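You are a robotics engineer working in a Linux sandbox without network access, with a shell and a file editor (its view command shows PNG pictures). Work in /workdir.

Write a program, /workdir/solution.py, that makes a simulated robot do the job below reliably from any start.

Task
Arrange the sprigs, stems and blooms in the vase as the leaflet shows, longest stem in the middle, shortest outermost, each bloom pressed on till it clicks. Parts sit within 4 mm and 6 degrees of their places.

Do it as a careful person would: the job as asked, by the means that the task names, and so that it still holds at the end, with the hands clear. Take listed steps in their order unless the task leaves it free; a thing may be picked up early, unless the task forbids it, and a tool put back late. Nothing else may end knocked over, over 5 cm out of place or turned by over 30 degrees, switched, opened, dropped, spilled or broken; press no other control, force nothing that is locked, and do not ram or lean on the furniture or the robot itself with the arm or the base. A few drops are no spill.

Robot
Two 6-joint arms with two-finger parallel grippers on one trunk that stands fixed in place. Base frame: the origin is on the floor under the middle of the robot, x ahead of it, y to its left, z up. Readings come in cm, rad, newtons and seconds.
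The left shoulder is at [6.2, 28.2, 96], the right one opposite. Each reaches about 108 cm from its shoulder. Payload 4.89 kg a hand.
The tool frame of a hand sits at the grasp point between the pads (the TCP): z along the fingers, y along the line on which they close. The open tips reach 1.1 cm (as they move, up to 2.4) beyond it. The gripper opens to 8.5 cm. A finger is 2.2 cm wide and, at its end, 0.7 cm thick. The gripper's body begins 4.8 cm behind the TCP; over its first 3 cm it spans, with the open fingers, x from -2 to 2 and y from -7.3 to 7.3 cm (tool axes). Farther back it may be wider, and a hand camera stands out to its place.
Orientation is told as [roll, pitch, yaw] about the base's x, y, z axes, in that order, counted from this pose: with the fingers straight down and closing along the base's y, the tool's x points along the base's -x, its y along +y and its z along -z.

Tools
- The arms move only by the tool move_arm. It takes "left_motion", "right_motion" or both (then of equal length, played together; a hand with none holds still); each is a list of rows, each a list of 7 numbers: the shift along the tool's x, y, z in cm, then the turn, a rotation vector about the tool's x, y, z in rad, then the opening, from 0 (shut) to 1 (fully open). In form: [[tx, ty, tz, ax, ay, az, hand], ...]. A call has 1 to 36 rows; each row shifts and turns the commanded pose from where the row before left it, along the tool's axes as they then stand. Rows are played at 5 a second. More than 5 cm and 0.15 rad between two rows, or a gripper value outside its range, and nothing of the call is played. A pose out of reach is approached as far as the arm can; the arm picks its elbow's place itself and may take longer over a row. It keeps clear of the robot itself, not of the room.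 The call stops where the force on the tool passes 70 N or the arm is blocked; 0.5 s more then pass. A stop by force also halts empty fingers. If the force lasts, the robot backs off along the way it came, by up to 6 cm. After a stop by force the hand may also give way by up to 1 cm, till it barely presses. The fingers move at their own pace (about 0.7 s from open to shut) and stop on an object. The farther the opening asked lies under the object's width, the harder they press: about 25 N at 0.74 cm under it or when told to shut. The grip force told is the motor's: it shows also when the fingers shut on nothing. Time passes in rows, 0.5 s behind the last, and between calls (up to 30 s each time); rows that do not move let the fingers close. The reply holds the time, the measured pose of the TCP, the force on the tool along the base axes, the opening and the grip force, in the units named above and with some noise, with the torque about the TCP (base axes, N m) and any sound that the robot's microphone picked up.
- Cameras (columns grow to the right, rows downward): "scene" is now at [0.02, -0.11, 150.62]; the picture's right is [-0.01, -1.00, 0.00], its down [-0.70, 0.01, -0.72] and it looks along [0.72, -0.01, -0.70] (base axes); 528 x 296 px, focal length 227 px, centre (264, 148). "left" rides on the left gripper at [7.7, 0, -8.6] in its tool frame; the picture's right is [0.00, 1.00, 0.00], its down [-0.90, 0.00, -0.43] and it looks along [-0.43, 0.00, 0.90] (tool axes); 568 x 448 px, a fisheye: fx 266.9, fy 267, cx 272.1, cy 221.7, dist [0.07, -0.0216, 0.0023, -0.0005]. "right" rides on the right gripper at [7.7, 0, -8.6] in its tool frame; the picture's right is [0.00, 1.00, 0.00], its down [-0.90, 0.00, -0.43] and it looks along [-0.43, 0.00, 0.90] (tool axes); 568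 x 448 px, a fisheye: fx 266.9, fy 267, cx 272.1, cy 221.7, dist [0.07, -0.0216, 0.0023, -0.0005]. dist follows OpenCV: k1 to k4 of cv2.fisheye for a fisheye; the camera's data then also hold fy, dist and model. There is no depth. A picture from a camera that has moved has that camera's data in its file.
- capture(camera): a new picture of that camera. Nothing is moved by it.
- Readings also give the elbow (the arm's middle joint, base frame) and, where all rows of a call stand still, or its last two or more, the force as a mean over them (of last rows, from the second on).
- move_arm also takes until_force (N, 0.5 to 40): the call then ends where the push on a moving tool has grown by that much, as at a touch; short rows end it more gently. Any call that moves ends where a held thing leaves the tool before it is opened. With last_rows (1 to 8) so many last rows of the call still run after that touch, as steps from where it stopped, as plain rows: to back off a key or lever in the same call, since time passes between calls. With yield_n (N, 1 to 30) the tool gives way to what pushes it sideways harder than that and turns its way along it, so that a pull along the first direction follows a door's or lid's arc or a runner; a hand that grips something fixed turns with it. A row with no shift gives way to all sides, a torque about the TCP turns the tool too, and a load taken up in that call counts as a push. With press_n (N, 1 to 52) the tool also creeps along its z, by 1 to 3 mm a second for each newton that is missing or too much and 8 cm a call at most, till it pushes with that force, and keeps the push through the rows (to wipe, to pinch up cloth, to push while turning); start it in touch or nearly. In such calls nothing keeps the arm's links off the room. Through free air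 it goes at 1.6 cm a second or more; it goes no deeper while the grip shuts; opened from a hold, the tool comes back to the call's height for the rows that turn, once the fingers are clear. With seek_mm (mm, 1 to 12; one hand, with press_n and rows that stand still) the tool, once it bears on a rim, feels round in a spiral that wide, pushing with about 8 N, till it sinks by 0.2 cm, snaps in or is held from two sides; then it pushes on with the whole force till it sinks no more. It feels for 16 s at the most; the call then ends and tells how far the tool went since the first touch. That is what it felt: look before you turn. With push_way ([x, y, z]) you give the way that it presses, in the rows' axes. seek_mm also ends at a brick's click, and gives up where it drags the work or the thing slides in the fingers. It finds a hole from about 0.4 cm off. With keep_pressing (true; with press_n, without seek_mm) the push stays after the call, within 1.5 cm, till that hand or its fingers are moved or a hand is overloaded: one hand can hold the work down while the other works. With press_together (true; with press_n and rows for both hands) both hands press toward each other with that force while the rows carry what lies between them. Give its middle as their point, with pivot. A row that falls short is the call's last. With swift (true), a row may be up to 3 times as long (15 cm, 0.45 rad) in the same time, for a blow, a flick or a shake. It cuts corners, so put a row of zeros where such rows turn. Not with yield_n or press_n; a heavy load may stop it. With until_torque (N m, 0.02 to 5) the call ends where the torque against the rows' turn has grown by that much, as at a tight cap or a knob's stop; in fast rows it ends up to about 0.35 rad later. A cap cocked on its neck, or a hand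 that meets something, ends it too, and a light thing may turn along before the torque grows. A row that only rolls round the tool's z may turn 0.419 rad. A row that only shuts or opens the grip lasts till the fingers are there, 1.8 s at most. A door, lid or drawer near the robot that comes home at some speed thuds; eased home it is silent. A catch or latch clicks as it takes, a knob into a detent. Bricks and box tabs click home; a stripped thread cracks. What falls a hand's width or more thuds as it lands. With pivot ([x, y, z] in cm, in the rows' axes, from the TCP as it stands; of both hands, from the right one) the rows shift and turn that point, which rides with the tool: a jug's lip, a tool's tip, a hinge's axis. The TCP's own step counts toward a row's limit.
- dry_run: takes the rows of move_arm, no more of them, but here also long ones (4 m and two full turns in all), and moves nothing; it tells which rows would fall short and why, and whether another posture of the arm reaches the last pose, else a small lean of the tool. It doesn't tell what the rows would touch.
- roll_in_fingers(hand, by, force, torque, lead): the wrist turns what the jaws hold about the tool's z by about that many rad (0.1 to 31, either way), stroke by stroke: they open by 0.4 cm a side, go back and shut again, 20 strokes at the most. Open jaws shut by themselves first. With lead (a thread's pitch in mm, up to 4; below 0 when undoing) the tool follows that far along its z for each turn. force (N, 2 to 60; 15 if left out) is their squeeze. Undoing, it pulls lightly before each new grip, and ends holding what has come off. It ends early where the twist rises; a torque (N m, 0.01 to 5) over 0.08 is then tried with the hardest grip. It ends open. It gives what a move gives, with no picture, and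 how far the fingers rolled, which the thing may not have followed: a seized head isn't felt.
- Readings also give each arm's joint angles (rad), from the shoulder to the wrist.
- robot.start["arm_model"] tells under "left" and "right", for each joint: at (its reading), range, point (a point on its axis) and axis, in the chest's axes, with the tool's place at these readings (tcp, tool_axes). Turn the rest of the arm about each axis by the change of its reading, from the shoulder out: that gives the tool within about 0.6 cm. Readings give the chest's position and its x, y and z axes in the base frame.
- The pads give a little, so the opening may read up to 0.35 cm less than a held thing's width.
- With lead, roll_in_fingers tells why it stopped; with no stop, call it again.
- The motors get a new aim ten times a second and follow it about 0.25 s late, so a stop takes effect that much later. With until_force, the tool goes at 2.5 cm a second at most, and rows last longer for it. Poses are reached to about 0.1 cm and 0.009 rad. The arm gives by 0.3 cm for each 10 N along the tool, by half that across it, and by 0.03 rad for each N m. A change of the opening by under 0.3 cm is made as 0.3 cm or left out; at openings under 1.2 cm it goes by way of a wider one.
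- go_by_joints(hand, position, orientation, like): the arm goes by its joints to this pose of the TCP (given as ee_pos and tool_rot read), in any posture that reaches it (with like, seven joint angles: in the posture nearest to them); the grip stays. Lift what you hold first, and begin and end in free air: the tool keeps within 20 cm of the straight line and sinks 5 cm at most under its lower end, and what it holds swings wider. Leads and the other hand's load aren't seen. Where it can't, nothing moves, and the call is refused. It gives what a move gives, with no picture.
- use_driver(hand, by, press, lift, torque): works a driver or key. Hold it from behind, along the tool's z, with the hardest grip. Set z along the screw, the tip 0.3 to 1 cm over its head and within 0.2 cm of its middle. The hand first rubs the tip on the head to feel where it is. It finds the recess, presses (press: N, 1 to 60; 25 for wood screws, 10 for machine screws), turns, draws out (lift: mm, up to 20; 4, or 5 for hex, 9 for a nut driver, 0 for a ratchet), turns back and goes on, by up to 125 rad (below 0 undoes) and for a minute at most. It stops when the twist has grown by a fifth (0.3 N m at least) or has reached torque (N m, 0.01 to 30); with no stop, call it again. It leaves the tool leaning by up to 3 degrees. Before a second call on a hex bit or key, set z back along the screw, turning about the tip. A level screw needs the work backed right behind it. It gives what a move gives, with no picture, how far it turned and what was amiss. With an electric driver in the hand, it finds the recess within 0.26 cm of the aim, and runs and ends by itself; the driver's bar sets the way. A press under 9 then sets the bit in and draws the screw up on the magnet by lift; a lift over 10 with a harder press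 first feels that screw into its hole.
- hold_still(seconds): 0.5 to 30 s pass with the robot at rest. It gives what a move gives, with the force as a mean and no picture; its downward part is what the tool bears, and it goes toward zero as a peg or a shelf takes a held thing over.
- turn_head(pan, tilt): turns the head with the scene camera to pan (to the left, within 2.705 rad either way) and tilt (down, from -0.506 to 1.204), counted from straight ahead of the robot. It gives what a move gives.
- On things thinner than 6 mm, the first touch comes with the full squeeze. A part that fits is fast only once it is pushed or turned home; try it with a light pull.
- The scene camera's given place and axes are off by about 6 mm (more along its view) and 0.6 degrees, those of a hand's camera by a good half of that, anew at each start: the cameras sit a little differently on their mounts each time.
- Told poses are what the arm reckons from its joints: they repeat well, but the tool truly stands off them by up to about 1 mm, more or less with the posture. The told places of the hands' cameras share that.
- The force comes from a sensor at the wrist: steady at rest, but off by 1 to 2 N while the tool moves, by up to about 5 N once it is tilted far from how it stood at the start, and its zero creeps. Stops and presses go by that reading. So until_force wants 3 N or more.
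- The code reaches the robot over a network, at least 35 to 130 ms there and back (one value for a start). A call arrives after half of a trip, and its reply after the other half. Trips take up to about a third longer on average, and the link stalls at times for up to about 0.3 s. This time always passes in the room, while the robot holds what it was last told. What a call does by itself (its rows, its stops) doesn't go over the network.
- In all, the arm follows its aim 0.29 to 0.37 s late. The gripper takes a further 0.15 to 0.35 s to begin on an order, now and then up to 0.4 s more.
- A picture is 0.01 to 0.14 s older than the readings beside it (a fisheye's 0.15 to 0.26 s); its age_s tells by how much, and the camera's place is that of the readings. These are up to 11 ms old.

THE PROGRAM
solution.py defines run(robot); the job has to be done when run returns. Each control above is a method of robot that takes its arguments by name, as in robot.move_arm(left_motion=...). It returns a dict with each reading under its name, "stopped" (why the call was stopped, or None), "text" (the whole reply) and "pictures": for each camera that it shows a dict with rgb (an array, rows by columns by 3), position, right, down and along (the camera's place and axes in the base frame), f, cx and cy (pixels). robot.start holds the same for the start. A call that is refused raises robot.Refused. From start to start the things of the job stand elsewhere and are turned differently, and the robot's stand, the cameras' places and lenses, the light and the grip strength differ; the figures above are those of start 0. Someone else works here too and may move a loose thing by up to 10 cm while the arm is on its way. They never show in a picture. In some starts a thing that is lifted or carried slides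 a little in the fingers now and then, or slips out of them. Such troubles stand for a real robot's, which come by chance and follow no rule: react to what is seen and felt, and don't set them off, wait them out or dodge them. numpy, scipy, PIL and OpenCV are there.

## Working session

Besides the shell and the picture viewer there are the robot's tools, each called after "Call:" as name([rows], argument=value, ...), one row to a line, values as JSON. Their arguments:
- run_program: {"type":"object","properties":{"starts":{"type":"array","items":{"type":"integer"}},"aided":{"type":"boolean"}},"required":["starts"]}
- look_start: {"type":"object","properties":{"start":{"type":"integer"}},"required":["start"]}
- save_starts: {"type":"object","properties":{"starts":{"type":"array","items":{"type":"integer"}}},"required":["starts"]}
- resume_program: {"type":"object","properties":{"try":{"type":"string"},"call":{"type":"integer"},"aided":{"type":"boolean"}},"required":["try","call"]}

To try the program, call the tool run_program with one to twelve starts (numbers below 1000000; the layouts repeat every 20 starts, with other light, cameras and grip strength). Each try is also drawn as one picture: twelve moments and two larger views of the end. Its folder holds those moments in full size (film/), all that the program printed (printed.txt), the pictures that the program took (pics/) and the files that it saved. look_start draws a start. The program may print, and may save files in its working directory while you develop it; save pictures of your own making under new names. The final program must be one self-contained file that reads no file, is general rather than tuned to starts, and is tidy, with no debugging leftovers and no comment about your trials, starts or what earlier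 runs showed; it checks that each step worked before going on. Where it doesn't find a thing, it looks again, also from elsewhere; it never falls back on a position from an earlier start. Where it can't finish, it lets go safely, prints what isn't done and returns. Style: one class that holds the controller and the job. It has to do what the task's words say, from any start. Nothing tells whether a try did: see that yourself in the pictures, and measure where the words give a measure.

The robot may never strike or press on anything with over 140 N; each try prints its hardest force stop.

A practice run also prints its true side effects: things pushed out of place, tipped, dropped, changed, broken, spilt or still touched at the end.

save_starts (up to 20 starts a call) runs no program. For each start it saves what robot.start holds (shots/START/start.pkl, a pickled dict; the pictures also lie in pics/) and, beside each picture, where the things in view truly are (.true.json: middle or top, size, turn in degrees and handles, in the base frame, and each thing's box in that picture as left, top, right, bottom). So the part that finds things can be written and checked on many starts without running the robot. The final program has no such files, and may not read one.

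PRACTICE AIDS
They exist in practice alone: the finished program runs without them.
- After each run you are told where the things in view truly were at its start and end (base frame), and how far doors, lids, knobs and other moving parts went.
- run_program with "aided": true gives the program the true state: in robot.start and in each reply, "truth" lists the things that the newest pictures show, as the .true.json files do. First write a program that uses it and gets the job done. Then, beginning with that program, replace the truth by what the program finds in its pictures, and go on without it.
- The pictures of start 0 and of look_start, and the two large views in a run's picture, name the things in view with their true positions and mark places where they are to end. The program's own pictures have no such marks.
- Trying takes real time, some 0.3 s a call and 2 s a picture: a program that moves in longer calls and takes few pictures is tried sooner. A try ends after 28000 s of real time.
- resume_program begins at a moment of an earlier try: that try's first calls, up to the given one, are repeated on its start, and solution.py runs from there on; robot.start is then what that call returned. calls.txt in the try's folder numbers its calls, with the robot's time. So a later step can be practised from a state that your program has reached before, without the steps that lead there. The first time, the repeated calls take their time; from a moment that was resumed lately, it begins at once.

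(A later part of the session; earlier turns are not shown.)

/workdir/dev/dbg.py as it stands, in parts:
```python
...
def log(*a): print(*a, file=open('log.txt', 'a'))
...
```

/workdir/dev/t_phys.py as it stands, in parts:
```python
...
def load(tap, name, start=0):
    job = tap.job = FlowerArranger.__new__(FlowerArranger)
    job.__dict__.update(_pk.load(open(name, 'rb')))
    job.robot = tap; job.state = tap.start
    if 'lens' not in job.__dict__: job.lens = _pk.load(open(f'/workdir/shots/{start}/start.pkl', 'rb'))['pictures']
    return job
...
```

```bash
cd /workdir && cat src/40_vase.py src/45_boards.py src/50_rod.py
```

```text
    # ---------------------------------------------------------------- finding the vase

    def ring_match(self, view, middle, half, cell):
        """How well each spot of a level square looks like a ringed hole, and the spots' offsets."""
        size = int(0.88 / cell)
        radius = np.hypot(*np.meshgrid(*[np.arange(-size, size + 1) * cell] * 2))
        ring = 1 - 0.8 * np.clip((0.31 - radius) / cell + 0.5, 0, 1)
        ring -= 0.6 * np.clip((0.07 - np.abs(radius - 0.58)) / cell + 0.5, 0, 1)
        blur = 0.0028 * np.linalg.norm(middle - view.frame[:3, 3]) / cell
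        ring = cv2.GaussianBlur(ring.astype(np.float32), (0, 0), blur, borderType=cv2.BORDER_REPLICATE)
        offsets = np.arange(-int(half / cell) - size, int(half / cell) + size + 1) * cell
        x, y = np.meshgrid(offsets, offsets, indexing="ij")
        patch = self.sample(view, view.rgb[..., 0], middle + np.stack([x, y, 0 * x], -1))
        mean = cv2.blur(patch, ring.shape)
        contrast = np.sqrt(np.maximum(cv2.blur(patch * patch, ring.shape) - mean * mean, 0)) / (mean + 20)
        match = cv2.matchTemplate(patch, ring, cv2.TM_CCOEFF_NORMED)
        return match * np.minimum(contrast[size:-size, size:-size] / 0.06, 1), offsets[size:-size]

    def spot_vase(self, view, middle, half, rises=(0.0,)):
        """The best fit of the hole pattern in a level square, or so far above it: its score and the top's pose."""
        match, offsets = self.ring_match(view, middle, half, 0.12)
        peaks = np.argwhere((match == ndimage.maximum_filter(match, 15)) & (match > 0.45))
        peaks = peaks[np.argsort(-match[tuple(peaks.T)])[:16]]
        merit = ndimage.maximum_filter(match, 3).clip(0) ** 2
        turns = turn(np.outer(np.radians(np.arange(0, 360, 1.5)), UP))
        eye, best = view.frame[:3, 3], (0.0, None)
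        for rise in rises if len(peaks) else ():
            scale = (eye[2] - middle[2]) / (eye[2] - middle[2] - rise)
            patterns = (HOLES @ np.swapaxes(turns, 1, 2))[..., :2] * scale / 0.12
            centres = peaks[:, None, None] - patterns
            cells = np.rint(centres[:, :, :, None] + patterns[:, None]).astype(int).clip(0, len(match) - 1)
            scores = merit[cells[..., 0], cells[..., 1]].sum(-1)
            at = np.unravel_index(scores.argmax(), scores.shape)
            if scores[at] > best[0]:
                seeming = middle + np.r_[offsets[0] + 0.12 * centres[at], 0]
                best = scores[at], pose(turns[at[1]], eye + (seeming - eye) / scale)
        return best

    def ring_pixels(self, view, vase, half=0.5):
        """The indices and the exact pixels of the open holes that a view shows."""
        indices, found = [], []
        places = carry(vase, HOLES)
        for index in np.flatnonzero(self.open_to(view, places + (self.vase - vase)[2, 3] * UP)):
            match, offsets = self.ring_match(view, places[index], half, 0.04)
            peak = np.array(np.unravel_index(match.argmax(), match.shape))
            if match.max() > 0.8 and 0 < peak.min() and peak.max() < len(match) - 1:
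                lines = np.array([match[peak[0] - 1:peak[0] + 2, peak[1]], match[peak[0], peak[1] - 1:peak[1] + 2]])
                fine = (lines @ [0.5, 0, -0.5]) / (lines @ [1, -2, 1])
                indices.append(index)
                found.append(self.pixels(view, places[index] + np.r_[offsets[peak] + 0.04 * fine, 0]))
        return indices, np.reshape(found, (-1, 2))

    def calibrate(self, views):
        """Finds how the cameras truly sit on the hands, and the vase, from views of its holes."""
        sightings = []
        for view in views:
            score, vase = self.spot_vase(view, self.vase[:3, 3], 13, np.arange(-1.5, 1.6, 0.3))
            if score > 2.2:
                sightings.append((view, *self.ring_pixels(view, vase)))
        sightings = [sighting for sighting in sightings if len(sighting[1]) >= 4]
        if any(sum(view.hand == hand for view, _, _ in sightings) < 3 for hand in HANDS):
            return False

        def unpack(x):
            fixes = {hand: pose(turn(fix[3:]), fix[:3]) for hand, fix in zip(HANDS, x[4:16].reshape(2, 6))}
            return self.vase @ pose(turn(x[3] * UP), x[:3]), fixes

        def misfit(x):
            vase, fixes = unpack(x)
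            errors = []
            for view, indices, found in sightings:
                places = carry(vase, HOLES[indices]) + x[16:] * (0.5 if view.hand == "left" else -0.5)
                errors.append(self.lens_pixels(view.lens, carry(np.linalg.inv(view.told @ fixes[view.hand]), places)) - found)
            return np.concatenate(errors).ravel()

        spread = np.r_[[5.0] * 4, ([0.4] * 3 + [0.007] * 3) * 2, [0.05] * 3]
        x = least_squares(lambda x: np.r_[misfit(x), 0.3 * x / spread], np.zeros(19), loss="soft_l1").x
        if np.median(np.abs(misfit(x))) > 0.5:
            return False
        self.vase, self.lens_fix = unpack(x)
        self.table = self.vase[2, 3] - 2 * VASE_HALF[2]
        for view in views:
            view.frame = view.told @ self.lens_fix[view.hand]
        return True

    def find_vase(self):
        """Looks for the vase from above, and calibrates the cameras on it."""
        top = self.table + 2 * VASE_HALF[2]
        for hand, x, y in (("left", 78, 6), ("right", 74, -8), ("left", 76, 24), ("right", 76, -26), ("left", 90, 4)):
            middle = np.array([x, y, top])
            for view in self.look(hand, middle[None], 1, (70, 85), (30,)):
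                score, vase = self.spot_vase(view, middle, 24, np.arange(-8, 8, 0.4))
                if score < 4.2:
                    continue
                self.vase, self.table = vase, vase[2, 3] - 2 * VASE_HALF[2]
                views = []
                for side in (hand, OTHER[hand]):
                    self.park(OTHER[side])
                    views += self.look(side, carry(vase, HOLES), 4, (50, 65, 80), (19, 24), apart=0.7)
                if self.calibrate(views):
                    return views
                self.vase, self.table = None, top - 2 * VASE_HALF[2]
            self.park(hand)
        return None

    # ---------------------------------------------------------------- finding the boards and the leaflet

    def edge_map(self, views, height, cell):
        """The workplace from above at some height: bright against its surroundings above zero, dark below."""
        x, y = np.meshgrid(*[np.arange(*span, cell) for span in WORKPLACE.T], indexing="ij")
        points = np.stack([x, y, 0 * x + self.table + height], -1)
        total, count = 0, 0.5
        for view in views:
            light = np.log(self.sample(view, view.rgb.mean(-1), points) + 15)
            seen = np.linalg.norm(points - view.frame[:3, 3], axis=-1) < 55
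            seen &= self.sample(view, np.float32(view.labels >= 0), points) == 0
            seen[seen] = self.open_to(view, points[seen])
            around = [cv2.GaussianBlur(np.float32(image), (0, 0), 0.9 / cell) for image in (light * seen, seen)]
            total = total + seen * np.clip((light - around[0] / (around[1] + 1e-3)) / 0.12, -1, 1)
            count = count + seen
        return np.float32(total / count), points

    @staticmethod
    def fit_edges(edges, points, allowed, inside, degrees):
        """The pose of a bright shape on an edge map, or None; `inside` tells how deep in the shape points lie."""
        cell = points[1, 0, 0] - points[0, 0, 0]
        offsets = np.arange(-int(27 / cell), int(27 / cell) + 1) * cell
        grid = np.stack(np.meshgrid(offsets, offsets, [0.0], indexing="ij"), -1)[:, :, 0]
        best = (0.38, None)
        for rotation in turn(np.outer(np.radians(degrees), UP)):
            depth = inside(grid @ rotation)
            kernel = np.float32(depth * np.exp(-depth ** 2 / 0.4))
            scores = allowed * cv2.filter2D(edges, -1, kernel / np.abs(kernel).sum(), borderType=cv2.BORDER_CONSTANT)
            if scores.max() > best[0]:
                near = np.linalg.norm(points - points[np.unravel_index(scores.argmax(), scores.shape)], axis=-1) < 0.7
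                best = scores.max(), pose(rotation, np.average(points[near], 0, (scores[near] - 0.7 * scores.max()).clip(0)))
        log('   edges', round(best[0], 2), best[1] is not None and best[1][:3, 3])
        return best[1]

    def spot_boards(self, views):
        """Finds the stems' cradle left of the vase and the blooms' board right of it, if the views show them."""
        edges, points = self.edge_map(views, BOARD_TOP, 0.25)
        for name, side, half, rails in (
                ("stems", 1, (10, 12), [((x, 0, 0.8), (0.45, 11.5, 0.8)) for x in (-4, 4)]),
                ("blooms", -1, (11, 12), [((7.5, 0, 1.1), (1.35, 11.15, 1.1))])):
            top = self.fit_edges(edges, points, side * (points[..., 1] - self.vase[1, 3]) > 0,
                                 lambda at: (half - np.abs(at[..., :2])).min(-1), range(-45, 46))
            if top is not None:
                shapes = [((0, 0, -BOARD_TOP / 2), (*half, BOARD_TOP / 2))] + rails
                self.boards[name] = [(top @ pose(position=centre), np.array(size)) for centre, size in shapes]
        return len(self.boards) == 2

    def spot_leaflet(self, views):
        """Finds the foot of the leaflet behind the vase, if the views show it."""
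        edges, points = self.edge_map(views, 0.2, 0.4)
        for frame, half in self.boxes()[1:]:
            edges[self.from_box(np.insert(points, 3, 2.0, -1), frame, half) < 0] = 0
        foot = self.fit_edges(
            edges, points, (points[..., 0] > self.vase[0, 3]) & (np.abs(points[..., 1] - self.vase[1, 3]) < 25),
            lambda at: np.select([np.abs(at[..., 1]) < 21, np.abs(at[..., 1]) < 26], [at[..., 0], -at[..., 0]], 9),
            range(-30, 31))
        if foot is not None:
            self.leaflet = self.leaflet_box(foot)
        return foot is not None

    def follow_vase(self):
        """Finds the vase by its outline, also when it is full. Tells whether it has been moved."""
        views = self.look_over(self.vase[:3, 3], 10, 4)
        if not views:
            return False
        vase, self.vase = self.vase, None
        edges, points = self.edge_map(views, 2 * VASE_HALF[2], 0.25)
        yaw = np.degrees(np.arctan2(vase[1, 0], vase[0, 0]))
        top = self.fit_edges(edges, points, np.linalg.norm(points - vase[:3, 3], axis=-1) < 18,
                             lambda at: (VASE_HALF[:2] - np.abs(at[..., :2])).min(-1), yaw + np.arange(-60, 61))
        self.vase = vase
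        moved = top is not None and np.linalg.norm(carry(top - vase, HOLES), axis=1).max() > 0.5
        if moved:
            self.move_vase(top)
        return moved

    def move_vase(self, top):
        """Takes note of a new pose of the vase, which all placed parts share."""
        for part in self.parts:
            if part.placed:
                part.frame = top @ np.linalg.inv(self.vase) @ part.frame
        self.vase = top

    def refine_vase(self, views, hole):
        """Corrects the vase's pose by its open holes. Tells whether the views show it where it is expected."""
        filled = {part.hole for part in self.parts if part.placed}
        sightings = [(view, index, pixel) for view in views
                     for index, pixel in zip(*self.ring_pixels(view, self.vase, 0.6)) if index not in filled]
        if len({id(view) for view, _, _ in sightings}) < 2 or all(index != hole for _, index, _ in sightings):
            return False

        def moved(x):
            return self.vase @ pose(turn(x[3] * UP), x[:3])

        def misfit(x):
            errors = [(self.pixels(view, carry(moved(x), HOLES[index])) - pixel) * (1 if index == hole else 0.4)
                      for view, index, pixel in sightings]
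            return np.r_[np.ravel(errors), 0.3 * x / [0.3, 0.3, 0.1, 0.02]]

        fit = least_squares(misfit, np.zeros(4), loss="soft_l1")
        log('   vase', fit.x, len(sightings), np.abs(fit.fun).max())
        self.move_vase(moved(fit.x))
        return True

    # ---------------------------------------------------------------- measuring stems and stalks

    def trace_rod(self, view, frame, span, reach, ends, radius=ROD_RADIUS):
        """Follows a green rod between two heights of its frame, up to `reach` from where it is expected.

        Gives rays (direction, height on the rod or None) that meet the rod's axis; `ends` lists the heights
        at which the green stops, each with the way it goes on from there.
        """
        cell = 0.04
        reaches, reach = np.broadcast_to(reach, 2), np.max(reach)
        foot, axis, eye = frame[:3, 3], frame[:3, 2], view.frame[:3, 3]
        if np.linalg.norm(np.cross(axis, unit(foot - eye))) < 0.35:
            return []
        side = unit(np.cross(axis, foot - eye))
        step = min(0.25, np.ptp(span) / 8)
        heights = np.arange(*span, step)
        heights = heights[self.open_to(view, foot + heights[:, None] * axis)]
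        if len(heights) < 4:
            return []

        def strip(at, line, across):
            middles = foot + at[:, None] * axis + np.polyval(line, at)[:, None] * side
            return self.sample(view, view.green, middles[:, None] + across[:, None] * side)

        def profiles(line, across):
            return np.mean([strip(heights + nudge, line, across) for nudge in (-step / 3, 0, step / 3)], axis=0)

        width = int(2 * radius / cell) | 1
        across = np.arange(-int(reach / cell) - width, int(reach / cell) + width + 1) * cell
        band = ndimage.uniform_filter1d(profiles([0, 0], across), width, axis=1)
        ridge = band - 0.5 * (np.roll(band, width, 1) + np.roll(band, -width, 1))
        ridge = np.clip(np.minimum(ridge, band), -10, 25)
        share = (heights - heights[0]) / np.ptp(heights)
        columns = np.arange(width, len(across) - width)
        cells = np.rint(columns[:, None, None] * (1 - share) + columns[:, None] * share).astype(int)
        scores = ridge[np.arange(len(heights)), cells].mean(-1)
        scores -= 0.8 * np.abs(across[columns, None] - across[columns]) / max(np.ptp(heights) / 4, 1)
        scores[np.abs(across[columns]) > np.interp(heights[0], span, reaches) + cell] = -np.inf
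        best = np.unravel_index(scores.argmax(), scores.shape)
        line = np.polyfit(heights[[0, -1]], across[columns[list(best)]], 1)

        half = int((radius + 0.3) / cell)
        rows = profiles(line, np.arange(-half, half + 1) * cell)
        core = rows[:, half - 3:half + 4].mean(1)
        rises = [core - flank[:, :3].mean(1) for flank in (rows, rows[:, ::-1])]
        edges = [np.clip(1 - (core[:, None] - flank[:, :half]) / np.maximum(rise, 1e-3)[:, None], 0, 1).sum(1) * cell
                 for flank, rise in zip((rows, rows[:, ::-1]), rises)]
        clean = (np.minimum(*rises) > np.maximum(5, 0.45 * core)) & (np.abs(sum(edges) - 2 * radius) < 0.16)
        if clean.sum() < max(4, 0.3 * len(heights)):
            return []
        used, off = heights[clean], (edges[1] - edges[0])[clean] / 2
        line = line + least_squares(lambda x: np.polyval(x, used) - off, [0, 0], loss="cauchy", f_scale=0.02).x

        def ray(height):
            return unit(foot + height * axis + np.polyval(line, height) * side - eye)

        found = [(ray(used[0]), None), (ray(used[-1]), None)]
        level = np.median(core[clean])
        for height, onward in ends:
            at = height + onward * np.arange(-2 * reach, 2 * reach, cell)
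            rows = strip(at, line, np.arange(-half, half + 1) * cell)
            green = rows[:, half - 3:half + 4].mean(1) - np.minimum(rows[:, :3].mean(1), rows[:, -3:].mean(1)).clip(0)
            cut = np.cumsum((np.minimum(green, level) - 0.45 * level)[::-1])[::-1].argmax()
            sharp = 6 <= cut < len(at) - 6 and green[cut - 6:cut - 3].mean() < 0.3 * level < green[cut + 3:cut + 6].mean()
            if sharp and self.open_to(view, foot + np.outer(at[cut] + onward * np.array([-0.55, -0.2, 0.15]), axis)).all():
                slant = abs(unit(foot + height * axis - eye) @ axis)
                found.append((ray(at[cut] + onward * 0.7 * radius * slant / np.sqrt(1 - slant ** 2)), height))
        return found

    @staticmethod
    def nudged(frame, x, pivot=0.0):
        """A part's frame, shifted by x[:3] and tipped by x[3:5] about a height on its axis."""
        tip = turn([x[3], x[4], 0])
        return frame @ pose(tip, np.asarray(x[:3]) + pivot * (UP - tip[:, 2]))

    @staticmethod
    def ray_misses(frame, traces):
        """By how much rays miss a part's axis, or their heights on it."""
        foot, axis = frame[:3, 3], frame[:3, 2]
        misses = []
        for eye, ray, height in traces:
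            if height is None:
                misses.append((foot - eye) @ unit(np.cross(axis, ray)))
            else:
                misses.append(0.4 * (foot + height * axis - eye) @ unit(axis - (axis @ ray) * ray))
        return np.array(misses)

    @staticmethod
    def crosswise(traces):
        """Whether the traces of several views show a rod from different sides."""
        normals = [unit(np.cross(trace[0][1], trace[1][1])) for trace in traces if trace]
        return any(np.linalg.norm(np.cross(a, b)) > 0.3 for a in normals for b in normals)

    def pad_trace(self, hand):
        """A trace like a camera's, which tells that a held rod lies midway between the pads."""
        frame = self.frame_held(hand)
        eye = frame[:3, 3] + 20 * np.cross(self.tool(hand)[:3, 1], frame[:3, 2])
        return [(eye, unit(carry(frame, height * UP) - eye), None) for height in (0, STALK)]

    def align_rod(self, views, frame, span, ends, needed=None, holder=None, reaches=(1.2, 0.5)):
        """A rod's frame as the views show it, or None if they don't agree on one or miss the end that is needed."""
        for reach in reaches:
            traces = [[(view.frame[:3, 3], *ray) for ray in self.trace_rod(view, frame, span, reach, ends)]
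                      for view in views if np.linalg.norm(view.frame[:3, 3] - frame[:3, 3]) < 50]
            if holder and not self.crosswise(traces):
                traces.append(self.pad_trace(holder))
            if not self.crosswise(traces):
                return None
            traces = sum(traces, [])
            fit = least_squares(lambda x: np.r_[self.ray_misses(self.nudged(frame, x), traces), 0.01 * x],
                                np.zeros(5), loss="soft_l1", f_scale=0.05)
            frame = self.nudged(frame, fit.x)
        agreed = np.abs(fit.fun[:-5]) < 0.2
        seen = needed is None or any(height == needed for (_, _, height), good in zip(traces, agreed) if good)
        return frame if seen and agreed.mean() > 0.85 else None

    def measure_rod(self, views, frame, name, holder=None):
        """The frame of a sprig or stem that is near a given one, or None."""
        top = STALK if name == "sprig" else LENGTHS[name] - PIN
        return self.align_rod(views, frame, (0.3, top - 0.2), [(0.0, 1)] + [(top, -1)] * (name != "sprig"), None, holder)
```

```bash
cd /workdir && ls runs/025_start46 | head; cat dev/sm.sh; cat dev/lg.sh; cat dev/tw.py; cat dev/ln.py
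```

```text
c004.pkl
c006.pkl
c008.pkl
c010.pkl
c012.pkl
c015.pkl
c017.pkl
c019.pkl
c021.pkl
c023.pkl
#!/bin/bash
# sm.sh rundir : one line per step
grep -E "^[0-9]+ (move|capture)|^STEP|ENTER|^AIM|^LEAN|^NUDGE|^TIP|^PUSH|LOST|moved|hand-over|^APART|^LAY|FINISH|INSPECT|^PLAN|^HOVER|thud" runs/$1/log.txt | sed -E "s/array//g; s/np.float64//g; s/[][(),']/ /g; s/  */ /g" | awk '
/^[0-9]+ (move|capture)/{c=$1; if($0~/thud/) printf " THUD@%s", c; if($0~/held thing left/) printf " LEFT@%s", c; if($0~/70 N|blocked/) printf " HARD@%s", c; next}
/^STEP/{printf "\n%s %s:", c, $2; n=$2} /^PLAN/{printf " P%.1f%s", $9, substr($10,1,1)} /^HOVER/{if($3=="inf") printf " Hinf"}
/^AIM/{printf " A%s%s", $2, ($NF=="None"?"x":"")} /ENTER/{if($(NF-1)=="True"&&$NF>.5) printf " in"; else printf " %s%s", ($(NF-1)=="True"?"f":""), $NF}
/^LEAN/{if($2!=n){printf " | %s %s", c, $2; n=$2}; if($3=="None") printf " L?"; else printf " L%.2f", sqrt($3*$3+$4*$4)} /^NUDGE/{printf " n"} /^TIP/{printf " TIP"} /^PUSH/{printf " PUSH%.1f", $3}
/LOST/{printf " LOST@%s", c} /^ moved/{printf " moved-%s@%s", $2, c} /hand-over/{printf " HO%s", ($NF=="None"?"x":"")} /^APART/{printf " APART"} /^LAY/{printf " LAY"}
/FINISH/{if($4<.8||$4=="nan") printf " F%.1f", $4; if($3=="False" && $2~/pink|red|yellow|purple|orange/) printf " NOCLICK"} /INSPECT/{if($3<.85||$3=="nan") printf " I-%s%.1f", $2, $3} END{print ""}'
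#!/bin/bash
# lg.sh rundir fromcall tocall : compact log
awk -v a=$2 -v b=$3 '/^[0-9]+ (move|capture|hold)/{n=$1} n>=a && n<=b' runs/$1/log.txt | grep -vE "^rod|^    (True|False)|^ +[0-9.]+ +[0-9.]+ |edges|^ [0-9]\.[0-9 ]" | sed "s/array//g; s/np.float64//g; s/_motion//g; s/'//g; s/  */ /g; s/the force on the tool changed by as much as was asked.*nearly/FORCE/; s/stopped in row \([0-9]*\) ([a-z]* hand): the force on the tool changed.*\(heard: [a-z]*\)/STOP\1 \2/; s/stopped in row \([0-9]*\) ([a-z]* hand): the force on the tool changed.*/STOP\1/" | cut -c1-${4:-190}
# tw.py run name... : truth of parts over the captures, relative to the nearest hole
import sys,glob,pickle,numpy as np
H=np.array([[x,1.8] for x in(-8,-4,0,4,8)]+[[x,-2.2] for x in(-6,0,6)])
d='/workdir/runs/'+sys.argv[1]; vase=None; L={}
for f in sorted(glob.glob(d+'/c[0-9]*.pkl'),key=lambda f:int(f.split('/c')[-1][:-4])):
    T=pickle.load(open(f,'rb'))['truth'] or []
    vase=next((t for t in T if 'vase' in t['name']),vase)
    if vase is None: continue
    a=np.radians(vase['yaw']); R=np.array([[np.cos(a),-np.sin(a)],[np.sin(a),np.cos(a)]])
    for t in T:
        if 'bloom' in t['name'] and 'board' not in t['name'] and t['centre'][2]>85:
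            p=(np.array(t['centre'][:2])-vase['centre'][:2])@R; h=np.linalg.norm(H-p,axis=1).argmin(); off=p-H[h]
            if np.linalg.norm(off)<1.5 and abs(t['centre'][2]-[88.9,91.9,94.9,91.9,88.9,0,0,0][h])<.5:
                l=L.setdefault(t['name'][:4],[]); n=f.split('/c')[-1][:-4]
                if not l or np.linalg.norm(off-l[-1][1])>.17: l.append([n,off,t['tilt'],n])
                else: l[-1][3]=n
for k,l in L.items(): print(k,*[f"| {a}-{e} {b[0]:.1f},{b[1]:.1f} t{c}" for a,b,c,e in l])
"""dataset of lean measures of a run"""
import sys; sys.path.insert(0,'/workdir/dev')
from off import *
import re
def cases(run):
    d='/workdir/runs/'+run; caps=[]; jobf=None; last=0; moves=0
    jobs=sorted(glob.glob(d+'/job*.pkl'),key=lambda f:int(re.search(r'job(\d+)',f)[1]))
    pend=[]
    for l in open(d+'/log.txt'):
        w=l.split()
        if len(w)>1 and w[1]=='capture': caps.append(int(w[0]))
        elif l.startswith('   stem'): pend=list(caps)
        elif l.startswith('LEAN'):
            m=re.match(r'LEAN (\w+) (None|\[[^\]]*\])',l); lean=None if m[2]=='None' else np.array(m[2][1:-1].split(),float)
            n=caps[-1]; jf=[j for j in jobs if int(re.search(r'job(\d+)',j)[1])<=n][-1]
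            use=[c for c in caps if c>n-9][-4:]
            yield d,jf,use,m[1],lean
            caps=[]
        elif l.startswith(('   FINISH','   INSPECT','PUSH','STEP')): caps=[]
def setup(d,jf,use,name):
    job=loaded(jf); views=[view_of(job,f'{d}/c{c:03d}.pkl') for c in use]
    job.vase=views[-1].vase
    i=[k for k,p in enumerate(job.parts) if p.name==name][0]
    first=min(k for k,p in enumerate(job.parts) if not p.placed)
    for k,p in enumerate(job.parts):
        if k<=max(first,i) : p.placed=True; p.frame=job.place_of(p); p.in_hand=None
    return job,views,job.parts[i]
def true_lean(views,job,bloom):
    T=sum([v.truth or [] for v in views[::-1]],[])
    b=[t for t in T if bloom.name in t['name']]; v=[t for t in T if t['name']=='vase']
    if not b or not v: return None
    V=pose(turn(np.radians(v[0]['yaw'])*UP),np.array(v[0]['centre'],float))
    # yaw from our estimate is finer
    V[:3,:3]=job.vase[:3,:3] if abs(np.trace(V[:3,:3].T@job.vase[:3,:3])-3)<3e-4 else V[:3,:3]
    return (np.array(b[0]['centre'])-carry(V,HOLES[bloom.hole]))[:2]
if __name__=='__main__':
    for s in sys.argv[1:]:
        for d,jf,use,name,lean in cases('024_start'+s):
            job,views,bloom=setup(d,jf,use,name)
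            stem=job.stem_of(bloom)
            ok=job.measure_stem(views,stem,False); mid=(stem.length-SOCKET+1.9)*UP
            rod=(carry(stem.frame,mid)-carry(job.place_of(stem),mid))[:2] if ok else None
            f=job.measure_bloom(views,name,job.place_of(bloom))
            cup=None if f is None else carry(f,CUP_MIDDLE*UP)-carry(job.place_of(bloom),CUP_MIDDLE*UP)
            print(s,use,name,'run',None if lean is None else lean[:2],'rod',rod,'cup',cup,'true',true_lean(views,job,bloom),flush=True)
```

```bash
cd /workdir && dev/sm.sh 025_start46; grep -n "LEAN red" -B3 runs/025_start46/log.txt | cut -c1-200; for s in 40 42 44 46 51 52 54 56 58 59; do echo $s; python3 dev/tw.py 025_start$s | awk '{n=split($0,a,"|"); print a[1], a[n]}' | tr '\n' ';'; echo; done
```

```text
43 sprig: P1.9r A2 in
65 sprig: P1.9r A2 in
83 sprig: P0.0l P0.9r LAY P6.6l A2 in
121 short: P2.6l A2 A2 in
149 short: P2.5l A2 in
170 pink: P0.3r A2 0.44 L0.37 n L0.09
215 red: P0.6l A2 0.54 L0.38 n L0.09
254 medium: P2.5l A2 in
274 medium: P3.2l Hinf HO A2 in
306 yellow: P0.3l A2 -0.04 -0.04 0.48 L0.41 n L0.19
360 purple: P0.7r A2 0.41 NOCLICK PUSH0.7 L0.14
400 long: P2.5l A2 in
421 orange: P0.6l A2 0.39 L0.52 n L0.51 n L0.08 | 475 pink L0.10 | 479 red L0.32 | 484 yellow L0.21 | 488 purple L0.10 | 492 orange L0.06
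379-241 move t 599.8 {'left_motion': 17} | l [83.51, 7.77, 94.45] [0.003, -1.1, -0.267] F[2.0, -1.7, 3.9] gap 1.92 0.1  
380-242 capture left
381-   stem (array([-0.03, -0.01,  1.  ]), array([-0.34, -0.06, -0.01]), array([-0.12,  0.01, -0.  ]))
382:LEAN red [-0.37 -0.07 -0.  ] [('red bloom', [88.5, 6.1, 88.9], -111.0, 2)] [88.98  6.15]
--
396-253 move t 630.1 {'right_motion': 18} | r [85.01, 2.2, 94.72] [0.007, -1.082, 0.773] F[0.0, -1.6, -1.6] gap 1.89 0.1  
397-254 capture right
398-   stem (array([ 0.  , -0.01,  1.  ]), array([ 0.08, -0.03,  0.  ]), array([0.07, 0.08, 0.  ]))
399:LEAN red [ 0.08 -0.05  0.  ] [('red bloom', [89.0, 6.1, 88.9], -111.0, 1)] [88.98  6.15]
--
722-478 move t 1171.9 {'right_motion': 26} | r [88.44, -3.5, 91.28] [1.054, -0.44, -0.501] F[0.6, -0.8, -2.5] gap 1.96 0.0  
723-479 capture right
724-   stem (array([-0.04, -0.02,  1.  ]), array([-0.25, -0.11, -0.  ]), array([0.02, 0.04, 0.  ]))
725:LEAN red [-0.29 -0.14 -0.  ] [('red bloom', [88.5, 6.0, 88.9], -111.0, 2)] [88.92  6.16]
40
pink   236-626 0.1,-0.1 t0;red    260-626 -0.0,0.0 t0;yell   565-626 -0.0,0.0 t0;purp   545-626 0.0,0.2 t1;oran   586-626 -0.1,-0.1 t0;
42
pink   533-608 0.3,-0.0 t1;red    294-608 0.0,0.1 t0;yell   560-608 0.1,-0.0 t0;purp   429-608 -0.1,0.1 t0;oran   510-608 0.1,0.1 t0;
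44
pink   256-479 0.0,-0.1 t0;red    232-479 -0.0,0.0 t0;yell   329-479 -0.0,0.0 t0;purp   383-479 0.0,-0.1 t0;oran   443-479 0.0,-0.1 t0;
46
pink   213-501 -0.0,-0.0 t0;red    273-501 -0.4,-0.1 t2;yell   357-501 0.0,0.0 t0;purp   398-501 -0.2,-0.1 t0;oran   469-501 -0.1,0.0 t0;
51
pink   198-505 -0.0,0.1 t1;red    229-505 0.0,-0.0 t0;yell   326-505 -0.0,0.0 t0;purp   391-505 -0.0,-0.1 t0;oran   474-505 -0.0,-0.2 t1;
52
pink   267-684 0.0,-0.3 t1;red    619-684 -0.0,-0.1 t0;yell   402-684 0.1,-0.0 t0;purp   444-684 0.1,0.2 t0;oran   644-684 -0.0,-0.0 t0;
54
pink   586-689 -0.1,-0.3 t2;red    341-689 0.0,0.1 t0;yell   616-689 -0.1,-0.2 t0;purp   632-689 -0.1,-0.0 t0;oran   647-689 0.0,-0.0 t0;
56
pink   472-636 -0.0,-0.0 t0;red    286-636 -0.1,-0.1 t0;yell   575-636 -0.1,-0.0 t1;purp   392-636 0.1,-0.1 t0;oran   594-636 -0.1,0.0 t0;
58
pink   495-551 0.0,0.1 t0;red    253-551 0.1,0.1 t0;yell   352-551 0.2,-0.1 t1;purp   401-551 0.0,0.1 t0;oran   480-551 0.0,0.0 t0;
59
pink   257-649 -0.1,0.1 t0;red    572-649 -0.0,-0.1 t0;yell   589-649 -0.1,0.1 t1;purp   448-649 0.0,0.1 t1;oran   609-649 -0.2,0.1 t0;
```

```bash
cd /workdir && cat > /tmp/v7.py <<'EOF'
import sys,glob,pickle,re,numpy as np
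H=np.array([[x,1.8] for x in(-8,-4,0,4,8)]); N=dict(pink=0,yellow=1,orange=2,purple=3,red=4)
rows=[]
for d in sorted(glob.glob('/workdir/runs/02[45]_start*')):
    last=None; vase=None
    for l in open(d+'/log.txt'):
        w=l.split()
        if len(w)>1 and w[1]=='capture': last=int(w[0])
        m=re.match(r"LEAN (\w+) \[([^\]]*)\] \[\('\w+ bloom', \[([^\]]*)\], [^,]*, (\d+)\)\] \[([^\]]*)\]",l)
        if m:
            try: T=pickle.load(open(f'{d}/c{last:03d}.pkl','rb'))['truth']
            except Exception: continue
            vase=next((t for t in T if t['name']=='vase'),vase)
            if vase is None: continue
            a=np.radians(vase['yaw']); R=np.array([[np.cos(a),-np.sin(a)],[np.sin(a),np.cos(a)]])
            true=np.array(m[3].split(','),float)[:2]-vase['centre'][:2]-R@H[N[m[1]]]
            meas=np.array(m[2].split(),float)[:2]
            own=np.array(m[3].split(','),float)[:2]-np.array(m[5].split(),float)
            rows.append((np.linalg.norm(meas),np.linalg.norm(true),int(m[4]),*(meas-true),np.linalg.norm(own),d[-11:],m[1],last))
rows.sort()
print(len(rows), np.std([r[3:5] for r in rows],0))
for r in rows:
    if 0.17<r[0]<0.38 or (r[0]<0.38 and r[1]>0.3): print('%.2f true %.2f t%d err %.2f %.2f own %.2f'%r[:6],*r[6:])
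EOF
python3 /tmp/v7.py
```

```text
0 nan
numpy/_core/_methods.py:222: RuntimeWarning: Degrees of freedom <= 0 for slice
  ret = _var(a, axis=axis, dtype=dtype, out=out, ddof=ddof,
numpy/_core/_methods.py:180: RuntimeWarning: invalid value encountered in divide
  arrmean = um.true_divide(arrmean, div, out=arrmean,
numpy/_core/_methods.py:214: RuntimeWarning: invalid value encountered in scalar divide
  ret = ret.dtype.type(ret / rcount)
```

```bash
cd /workdir && sed -i 's|m=re.match(r"LEAN (\\w+) \\\[(\[^\\\]\]\*)\\\] \\\[\\(.\\w+ bloom., |m=re.match(r"LEAN (\\w+) \\[([^\\]]*)\\] \\[\\(.\\w+ bloom., |' /tmp/v7.py; grep -h "^LEAN" runs/025_start46/log.txt | head -3;  python3 - <<'EOF'
import pickle
print(pickle.load(open('/workdir/runs/025_start46/c242.pkl','rb'))['truth'])
EOF
```

```text
LEAN pink [-0.09  0.36 -0.  ] [('pink bloom', [73.0, 4.1, 88.9], -157.0, 2)] [73.16  3.73]
LEAN pink [ 0.05 -0.07  0.  ] [('pink bloom', [73.1, 3.7, 88.9], -157.0, 0)] [73.16  3.73]
LEAN red [-0.37 -0.07 -0.  ] [('red bloom', [88.5, 6.1, 88.9], -111.0, 2)] [88.98  6.15]
[{'name': 'blue and white vase', 'centre': [81.3, 3.2, 77.2], 'size': [20.0, 7.6, 6.5], 'yaw': 9.0, 'tilt': 0, 'foot_top_z': [74.0, 80.5]}, {'name': 'short flower stem', 'centre': [88.8, 6.2, 82.1], 'size': [0.6, 0.5, 11.3], 'yaw': -145.0, 'tilt': 2, 'foot_top_z': [76.5, 87.8]}, {'name': 'medium flower stem', 'centre': [81.3, 47.0, 76.4], 'size': [0.6, 0.5, 14.3], 'yaw': -81.0, 'tilt': 90, 'foot_top_z': [76.1, 76.6]}, {'name': 'long flower stem', 'centre': [82.7, 38.2, 76.4], 'size': [0.6, 0.5, 17.3], 'yaw': -81.0, 'tilt': 90, 'foot_top_z': [76.1, 76.6]}, {'name': 'medium flower stem', 'centre': [84.1, 29.3, 76.4], 'size': [0.6, 0.5, 14.3], 'yaw': -81.0, 'tilt': 90, 'foot_top_z': [76.1, 76.6]}, {'name': 'short flower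 stem', 'centre': [73.2, 3.7, 82.1], 'size': [0.6, 0.5, 11.3], 'yaw': -158.0, 'tilt': 0, 'foot_top_z': [76.5, 87.8]}, {'name': 'leaf sprig', 'centre': [87.6, 2.3, 81.9], 'size': [3.5, 3.7, 10.9], 'yaw': -100.0, 'tilt': 0, 'foot_top_z': [76.5, 87.4]}, {'name': 'leaf sprig', 'centre': [75.9, 0.4, 81.9], 'size': [3.5, 3.7, 10.9], 'yaw': -141.0, 'tilt': 0, 'foot_top_z': [76.5, 87.4]}, {'name': 'leaf sprig', 'centre': [81.7, 1.3, 81.9], 'size': [3.5, 3.7, 10.9], 'yaw': -109.0, 'tilt': 0, 'foot_top_z': [76.5, 87.4]}, {'name': 'pink bloom', 'centre': [73.2, 3.8, 88.9], 'size': [4.9, 4.9, 3.8], 'yaw': -157.0, 'tilt': 0, 'foot_top_z': [87.0, 90.8]}, {'name': 'yellow bloom', 'centre': [69.7, -19.8, 76.8], 'size': [4.9, 4.9, 3.8], 'yaw': -1.0, 'tilt': 0, 'foot_top_z': [74.9, 78.7]}, {'name': 'orange bloom', 'centre': [76.9, -19.7, 76.8], 'size': [4.9, 4.9, 3.8], 'yaw': -180.0, 'tilt': 0, 'foot_top_z': [74.9, 78.7]}, {'name': 'purple bloom', 'centre': [67.8, -36.9, 75.9], 'size': [4.9, 4.9, 3.8], 'yaw': -19.0, 'tilt': 0, 'foot_top_z': [74.0, 77.8]}, {'name': 'red bloom', 'centre': [88.5, 6.1, 88.9], 'size': [4.9, 4.9, 3.8], 'yaw': -111.0, 'tilt': 2, 'foot_top_z': [86.9, 90.9]}, {'name': 'flower leaflet', 'centre': [111.3, -3.6, 87.3], 'size': [42.0, 19.3, 26.5], 'yaw': -102.0, 'tilt': 0, 'foot_top_z': [74.0, 100.5]}, {'name': 'stem board', 'centre': [82.7, 38.1, 75.2], 'size': [24.0, 20.0, 2.5], 'yaw': -81.0, 'tilt': 0, 'foot_top_z': [74.0, 76.5]}]
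```

```bash
cd /workdir && sed -i "s/t\['name'\]=='vase'/'vase' in t['name']/" /tmp/v7.py && python3 /tmp/v7.py
```

```text
587 [0.42294978 0.33458792]
0.06 true 0.34 t2 err -0.32 0.23 own 0.13 024_start24 pink 257
0.14 true 0.35 t2 err 0.05 -0.20 own 0.22 025_start54 pink 589
0.16 true 0.35 t2 err 0.04 -0.19 own 0.22 025_start54 pink 663
0.17 true 0.09 t0 err 0.02 -0.10 own 0.09 024_start28 purple 649
0.17 true 0.18 t0 err -0.00 0.05 own 0.26 024_start25 orange 612
0.17 true 0.08 t0 err -0.02 0.10 own 0.21 025_start52 red 621
0.17 true 0.08 t0 err -0.01 -0.10 own 0.23 024_start23 pink 806
0.17 true 0.15 t0 err -0.09 -0.11 own 0.17 025_start58 red 255
0.17 true 0.04 t0 err 0.01 -0.16 own 0.29 024_start24 pink 562
0.17 true 0.12 t0 err -0.05 0.05 own 0.23 024_start33 orange 556
0.17 true 0.26 t1 err -0.11 0.02 own 0.39 024_start35 purple 566
0.18 true 0.07 t0 err -0.11 -0.05 own 0.12 024_start33 pink 649
0.18 true 0.11 t0 err 0.14 -0.23 own 0.13 024_start28 yellow 376
0.18 true 0.14 t0 err 0.06 0.01 own 0.20 024_start21 yellow 572
0.18 true 0.17 t0 err 0.05 0.05 own 0.24 024_start30 purple 556
0.18 true 0.09 t0 err -0.06 0.12 own 0.18 025_start52 red 663
0.18 true 0.24 t1 err 0.12 -0.02 own 0.26 024_start34 red 802
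0.18 true 0.12 t0 err 0.06 0.06 own 0.16 024_start23 red 295
0.18 true 0.09 t0 err 0.05 -0.09 own 0.10 024_start28 purple 425
0.18 true 0.18 t0 err -0.01 0.10 own 0.26 024_start25 orange 528
0.18 true 0.21 t0 err 0.03 0.00 own 0.29 024_start27 orange 484
0.19 true 0.23 t1 err -0.03 0.05 own 0.08 024_start27 pink 234
0.19 true 0.12 t1 err -0.08 0.02 own 0.12 024_start30 red 241
0.19 true 0.13 t0 err -0.04 0.11 own 0.27 025_start56 purple 503
0.19 true 0.03 t0 err 0.16 -0.00 own 0.03 025_start40 yellow 567
0.19 true 0.27 t1 err -0.16 -0.02 own 0.13 025_start42 pink 535
0.19 true 0.13 t0 err -0.08 0.12 own 0.27 025_start56 purple 623
0.19 true 0.03 t0 err -0.22 0.04 own 0.24 025_start51 red 234
0.19 true 0.06 t0 err 0.14 0.04 own 0.09 025_start46 yellow 360
0.19 true 0.26 t1 err -0.03 0.07 own 0.29 024_start27 yellow 384
0.20 true 0.21 t1 err -0.02 -0.01 own 0.11 025_start40 purple 571
0.20 true 0.26 t1 err -0.03 0.06 own 0.26 024_start27 yellow 570
0.20 true 0.19 t1 err 0.04 -0.09 own 0.13 025_start58 pink 210
0.20 true 0.25 t1 err 0.03 0.22 own 0.26 024_start34 purple 810
0.20 true 0.24 t1 err -0.03 0.02 own 0.12 024_start33 purple 476
0.21 true 0.11 t0 err 0.12 0.04 own 0.24 024_start34 yellow 675
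0.21 true 0.07 t0 err 0.19 -0.03 own 0.24 024_start34 pink 525
0.21 true 0.26 t1 err -0.07 -0.00 own 0.26 024_start27 yellow 496
0.21 true 0.26 t1 err -0.07 0.01 own 0.39 024_start35 purple 816
0.21 true 0.21 t1 err 0.00 0.02 own 0.07 025_start40 purple 434
0.21 true 0.12 t0 err -0.14 0.10 own 0.26 024_start23 orange 872
0.21 true 0.14 t0 err 0.08 -0.05 own 0.15 025_start46 yellow 484
0.21 true 0.15 t0 err -0.05 0.05 own 0.09 025_start42 orange 599
0.21 true 0.21 t1 err -0.04 -0.00 own 0.22 024_start37 pink 582
0.21 true 0.16 t0 err -0.04 0.08 own 0.17 024_start30 orange 637
0.21 true 0.03 t0 err -0.13 0.14 own 0.15 025_start56 yellow 498
0.21 true 0.09 t0 err 0.05 -0.13 own 0.09 024_start28 purple 547
0.21 true 0.31 t1 err 0.03 -0.15 own 0.22 024_start24 pink 695
0.21 true 0.31 t1 err 0.03 -0.15 own 0.22 024_start24 pink 729
0.21 true 0.10 t1 err 0.05 -0.17 own 0.20 024_start28 yellow 695
0.21 true 0.06 t0 err 0.14 -0.11 own 0.10 025_start40 pink 601
0.21 true 0.21 t1 err -0.03 -0.06 own 0.11 025_start40 purple 613
0.22 true 0.12 t0 err 0.07 0.10 own 0.27 024_start24 orange 716
0.22 true 0.23 t1 err 0.08 0.00 own 0.24 024_start37 yellow 651
0.22 true 0.17 t1 err 0.01 0.06 own 0.13 024_start30 yellow 552
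0.22 true 0.12 t1 err -0.16 0.01 own 0.19 024_start37 pink 238
0.22 true 0.23 t1 err -0.02 -0.01 own 0.22 024_start37 yellow 425
0.22 true 0.26 t1 err 0.04 -0.10 own 0.17 024_start28 orange 624
0.23 true 0.26 t1 err 0.05 -0.11 own 0.17 024_start28 orange 674
0.23 true 0.24 t1 err -0.04 0.18 own 0.13 024_start33 purple 582
0.23 true 0.20 t1 err -0.04 -0.03 own 0.13 024_start33 yellow 657
0.23 true 0.23 t1 err 0.10 0.01 own 0.24 024_start37 yellow 590
0.24 true 0.23 t1 err 0.10 0.02 own 0.29 024_start30 purple 663
0.24 true 0.12 t0 err 0.11 0.05 own 0.27 024_start24 orange 639
0.24 true 0.33 t1 err -0.03 -0.12 own 0.23 024_start28 orange 572
0.24 true 0.16 t0 err 0.10 0.00 own 0.17 024_start30 orange 583
0.24 true 0.16 t0 err 0.01 0.09 own 0.17 024_start30 orange 667
0.24 true 0.25 t1 err -0.03 0.03 own 0.29 025_start58 yellow 357
0.24 true 0.26 t1 err -0.02 0.01 own 0.31 024_start21 orange 821
0.24 true 0.25 t1 err 0.04 -0.01 own 0.29 025_start58 yellow 505
0.24 true 0.20 t0 err -0.03 0.04 own 0.24 024_start23 orange 618
0.25 true 0.17 t1 err -0.07 0.08 own 0.13 024_start30 yellow 605
0.25 true 0.27 t1 err -0.06 -0.03 own 0.23 024_start37 orange 550
0.25 true 0.28 t1 err 0.02 0.15 own 0.16 024_start33 purple 729
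0.25 true 0.17 t1 err -0.01 0.09 own 0.11 024_start30 yellow 392
0.25 true 0.13 t0 err -0.11 0.06 own 0.21 025_start52 orange 576
0.25 true 0.24 t1 err -0.01 -0.07 own 0.13 024_start33 purple 661
0.25 true 0.26 t1 err -0.05 -0.02 own 0.31 024_start21 orange 755
0.25 true 0.39 t1 err 0.15 0.05 own 0.37 025_start52 pink 659
0.25 true 0.30 t1 err -0.04 0.05 own 0.29 024_start35 yellow 345
0.26 true 0.26 t1 err -0.04 -0.02 own 0.31 024_start21 orange 857
0.26 true 0.22 t1 err -0.02 0.04 own 0.09 024_start23 yellow 708
0.26 true 0.35 t1 err 0.07 -0.18 own 0.26 024_start28 orange 510
0.26 true 0.12 t0 err 0.04 -0.23 own 0.23 024_start33 orange 704
0.26 true 0.17 t1 err 0.03 0.10 own 0.13 024_start30 yellow 659
0.27 true 0.23 t0 err -0.13 0.01 own 0.08 024_start27 pink 488
0.27 true 0.21 t2 err -0.04 0.06 own 0.21 024_start35 pink 195
0.27 true 0.31 t1 err 0.02 0.04 own 0.34 024_start37 pink 642
0.28 true 0.17 t1 err 0.23 -0.17 own 0.24 024_start25 red 267
0.28 true 0.16 t1 err -0.15 -0.13 own 0.11 024_start27 red 492
0.28 true 0.38 t1 err -0.03 -0.22 own 0.20 024_start24 pink 664
0.28 true 0.25 t1 err 0.01 -0.04 own 0.29 025_start58 yellow 534
0.28 true 0.33 t2 err -0.01 -0.07 own 0.28 024_start25 pink 214
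0.28 true 0.15 t1 err 0.17 -0.06 own 0.13 025_start52 pink 242
0.29 true 0.30 t1 err -0.12 0.04 own 0.32 024_start35 yellow 502
0.29 true 0.13 t0 err 0.12 0.10 own 0.11 024_start24 yellow 422
0.29 true 0.03 t0 err -0.19 0.19 own 0.15 025_start56 yellow 618
0.29 true 0.35 t1 err 0.03 0.08 own 0.19 024_start34 orange 783
0.29 true 0.20 t1 err -0.07 0.07 own 0.32 024_start33 yellow 428
0.29 true 0.29 t2 err 0.00 0.09 own 0.29 025_start56 pink 463
0.29 true 0.39 t1 err 0.09 0.00 own 0.37 025_start52 pink 580
0.30 true 0.26 t1 err 0.06 -0.01 own 0.17 024_start28 orange 703
0.30 true 0.29 t1 err 0.00 0.01 own 0.31 025_start52 orange 563
0.30 true 0.26 t1 err -0.04 -0.07 own 0.31 024_start21 orange 790
0.30 true 0.28 t1 err 0.00 0.02 own 0.35 024_start21 yellow 543
0.30 true 0.46 t2 err -0.05 0.16 own 0.34 025_start52 red 596
0.30 true 0.33 t1 err 0.08 -0.08 own 0.38 024_start25 purple 428
0.30 true 0.30 t1 err 0.02 0.08 own 0.29 024_start27 yellow 374
0.31 true 0.41 t1 err 0.10 0.01 own 0.44 024_start25 purple 401
0.31 true 0.31 t1 err 0.02 -0.00 own 0.34 024_start37 pink 554
0.31 true 0.38 t1 err -0.00 0.09 own 0.26 024_start33 yellow 418
0.31 true 0.43 t2 err -0.02 0.15 own 0.31 024_start34 yellow 661
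0.31 true 0.40 t2 err -0.01 -0.08 own 0.40 024_start37 pink 569
0.32 true 0.48 t2 err 0.13 0.09 own 0.45 025_start46 red 479
0.33 true 0.39 t2 err 0.12 -0.03 own 0.42 025_start52 pink 232
0.33 true 0.35 t1 err 0.05 -0.06 own 0.26 024_start28 orange 551
0.33 true 0.20 t1 err 0.13 0.04 own 0.17 024_start25 purple 412
0.33 true 0.41 t2 err 0.04 -0.07 own 0.38 024_start28 pink 202
0.33 true 0.26 t1 err -0.03 -0.07 own 0.11 024_start27 purple 426
0.34 true 0.35 t2 err 0.01 -0.01 own 0.28 025_start56 red 278
0.34 true 0.33 t1 err -0.01 0.02 own 0.23 024_start28 orange 601
0.34 true 0.26 t1 err 0.10 0.01 own 0.17 024_start28 orange 653
0.34 true 0.29 t1 err -0.02 0.08 own 0.41 024_start33 yellow 408
0.35 true 0.42 t2 err -0.09 -0.01 own 0.54 024_start35 red 221
0.35 true 0.38 t1 err -0.05 -0.00 own 0.26 024_start33 yellow 397
0.35 true 0.46 t2 err 0.01 0.13 own 0.34 025_start52 red 606
0.36 true 0.21 t0 err 0.15 -0.03 own 0.31 024_start35 pink 602
0.36 true 0.38 t2 err -0.09 0.18 own 0.27 024_start24 red 282
0.37 true 0.15 t1 err 0.23 -0.12 own 0.13 025_start52 pink 221
0.37 true 0.39 t2 err 0.03 -0.01 own 0.40 025_start46 pink 199
0.37 true 0.47 t2 err -0.09 0.02 own 0.49 024_start27 purple 512
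0.37 true 0.53 t3 err 0.13 -0.11 own 0.55 025_start52 pink 211
0.37 true 0.37 t2 err 0.11 0.03 own 0.24 024_start23 pink 238
0.38 true 0.46 t2 err -0.05 0.08 own 0.34 025_start52 red 584
0.38 true 0.44 t2 err 0.05 0.06 own 0.48 025_start46 red 242
0.38 true 0.42 t2 err -0.01 -0.04 own 0.57 024_start27 purple 411
0.38 true 0.30 t1 err 0.09 -0.06 own 0.33 025_start40 yellow 547
```

```bash
cd /workdir && cat > /tmp/v8.py <<'EOF'
import sys,glob,pickle,re,numpy as np
H=np.array([[x,1.8] for x in(-8,-4,0,4,8)]); N=dict(pink=0,yellow=1,orange=2,purple=3,red=4)
L=[11.3,14.3,17.3,14.3,11.3]
rows=[]
for d in sorted(glob.glob('/workdir/runs/02[45]_start*')):
    last=None; vase=None
    for l in open(d+'/log.txt'):
        w=l.split()
        if len(w)>1 and w[1]=='capture': last=int(w[0])
        if l.startswith('   stem') and 'None' not in l:
            v=[np.array(x.split(','),float) for x in re.findall(r'\[([^\]]*)\]',l)]
        m=re.match(r"LEAN (\w+) \[([^\]]*)\] \[\('\w+ bloom', \[([^\]]*)\], [^,]*, (\d+)\)\] \[([^\]]*)\]",l)
        if m and len(v)==3:
            try: T=pickle.load(open(f'{d}/c{last:03d}.pkl','rb'))['truth']
            except Exception: continue
            vase=next((t for t in T if 'vase' in t['name']),vase)
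            if vase is None: continue
            a=np.radians(vase['yaw']); R=np.array([[np.cos(a),-np.sin(a)],[np.sin(a),np.cos(a)]])
            true=np.array(m[3].split(','),float)[:2]-vase['centre'][:2]-R@H[N[m[1]]]
            meas=np.array(m[2].split(),float)[:2]
            l_=L[N[m[1]]]
            tilt=(v[1]-v[2])[:2]/(l_-4)
            if np.linalg.norm(true)<1.2: rows.append((l_,*true,*meas,*(tilt*(l_+1.1-2)),int(m[4]),int(d[-2:]),last))
r=np.array(rows); print(len(r))
for l_ in (11.3,14.3,17.3):
    q=r[r[:,0]==l_]; t,a,b=q[:,1:3],q[:,3:5],q[:,5:7]
    print(l_,len(q),[ '%.2f:%.3f'%(w,np.sqrt(np.mean((t-(1-w)*a-w*b)**2))) for w in (0,.25,.5,.75,1)])
t,a,b=r[:,1:3],r[:,3:5],r[:,5:7]
tn=np.linalg.norm(t,axis=1)
for w in (0,.25,.4,.5,.75):
    e=np.linalg.norm((1-w)*a+w*b,axis=1)
    print(w,[ '%.2f: miss %d(%.2f) false %d'%(th,((e<th)&(tn>0.36)).sum(),tn[e<th].max(),((e>th)&(tn<0.25)).sum()) for th in (.24,.26,.28,.3,.32)])
EOF
python3 /tmp/v8.py
```

```text
211
11.3 86 ['0.00:0.089', '0.25:0.081', '0.50:0.077', '0.75:0.078', '1.00:0.084']
14.3 81 ['0.00:0.076', '0.25:0.071', '0.50:0.072', '0.75:0.080', '1.00:0.093']
17.3 44 ['0.00:0.071', '0.25:0.073', '0.50:0.080', '0.75:0.092', '1.00:0.107']
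0 ['0.24: miss 0(0.35) false 8', '0.26: miss 1(0.39) false 5', '0.28: miss 1(0.39) false 5', '0.30: miss 2(0.39) false 2', '0.32: miss 3(0.46) false 2']
0.25 ['0.24: miss 0(0.35) false 5', '0.26: miss 1(0.39) false 3', '0.28: miss 1(0.39) false 3', '0.30: miss 2(0.39) false 2', '0.32: miss 3(0.46) false 2']
0.4 ['0.24: miss 1(0.39) false 3', '0.26: miss 1(0.39) false 3', '0.28: miss 1(0.39) false 3', '0.30: miss 1(0.39) false 2', '0.32: miss 2(0.39) false 0']
0.5 ['0.24: miss 1(0.39) false 3', '0.26: miss 1(0.39) false 3', '0.28: miss 1(0.39) false 2', '0.30: miss 1(0.39) false 0', '0.32: miss 2(0.39) false 0']
0.75 ['0.24: miss 1(0.39) false 2', '0.26: miss 1(0.39) false 1', '0.28: miss 1(0.39) false 1', '0.30: miss 1(0.39) false 0', '0.32: miss 2(0.39) false 0']
```

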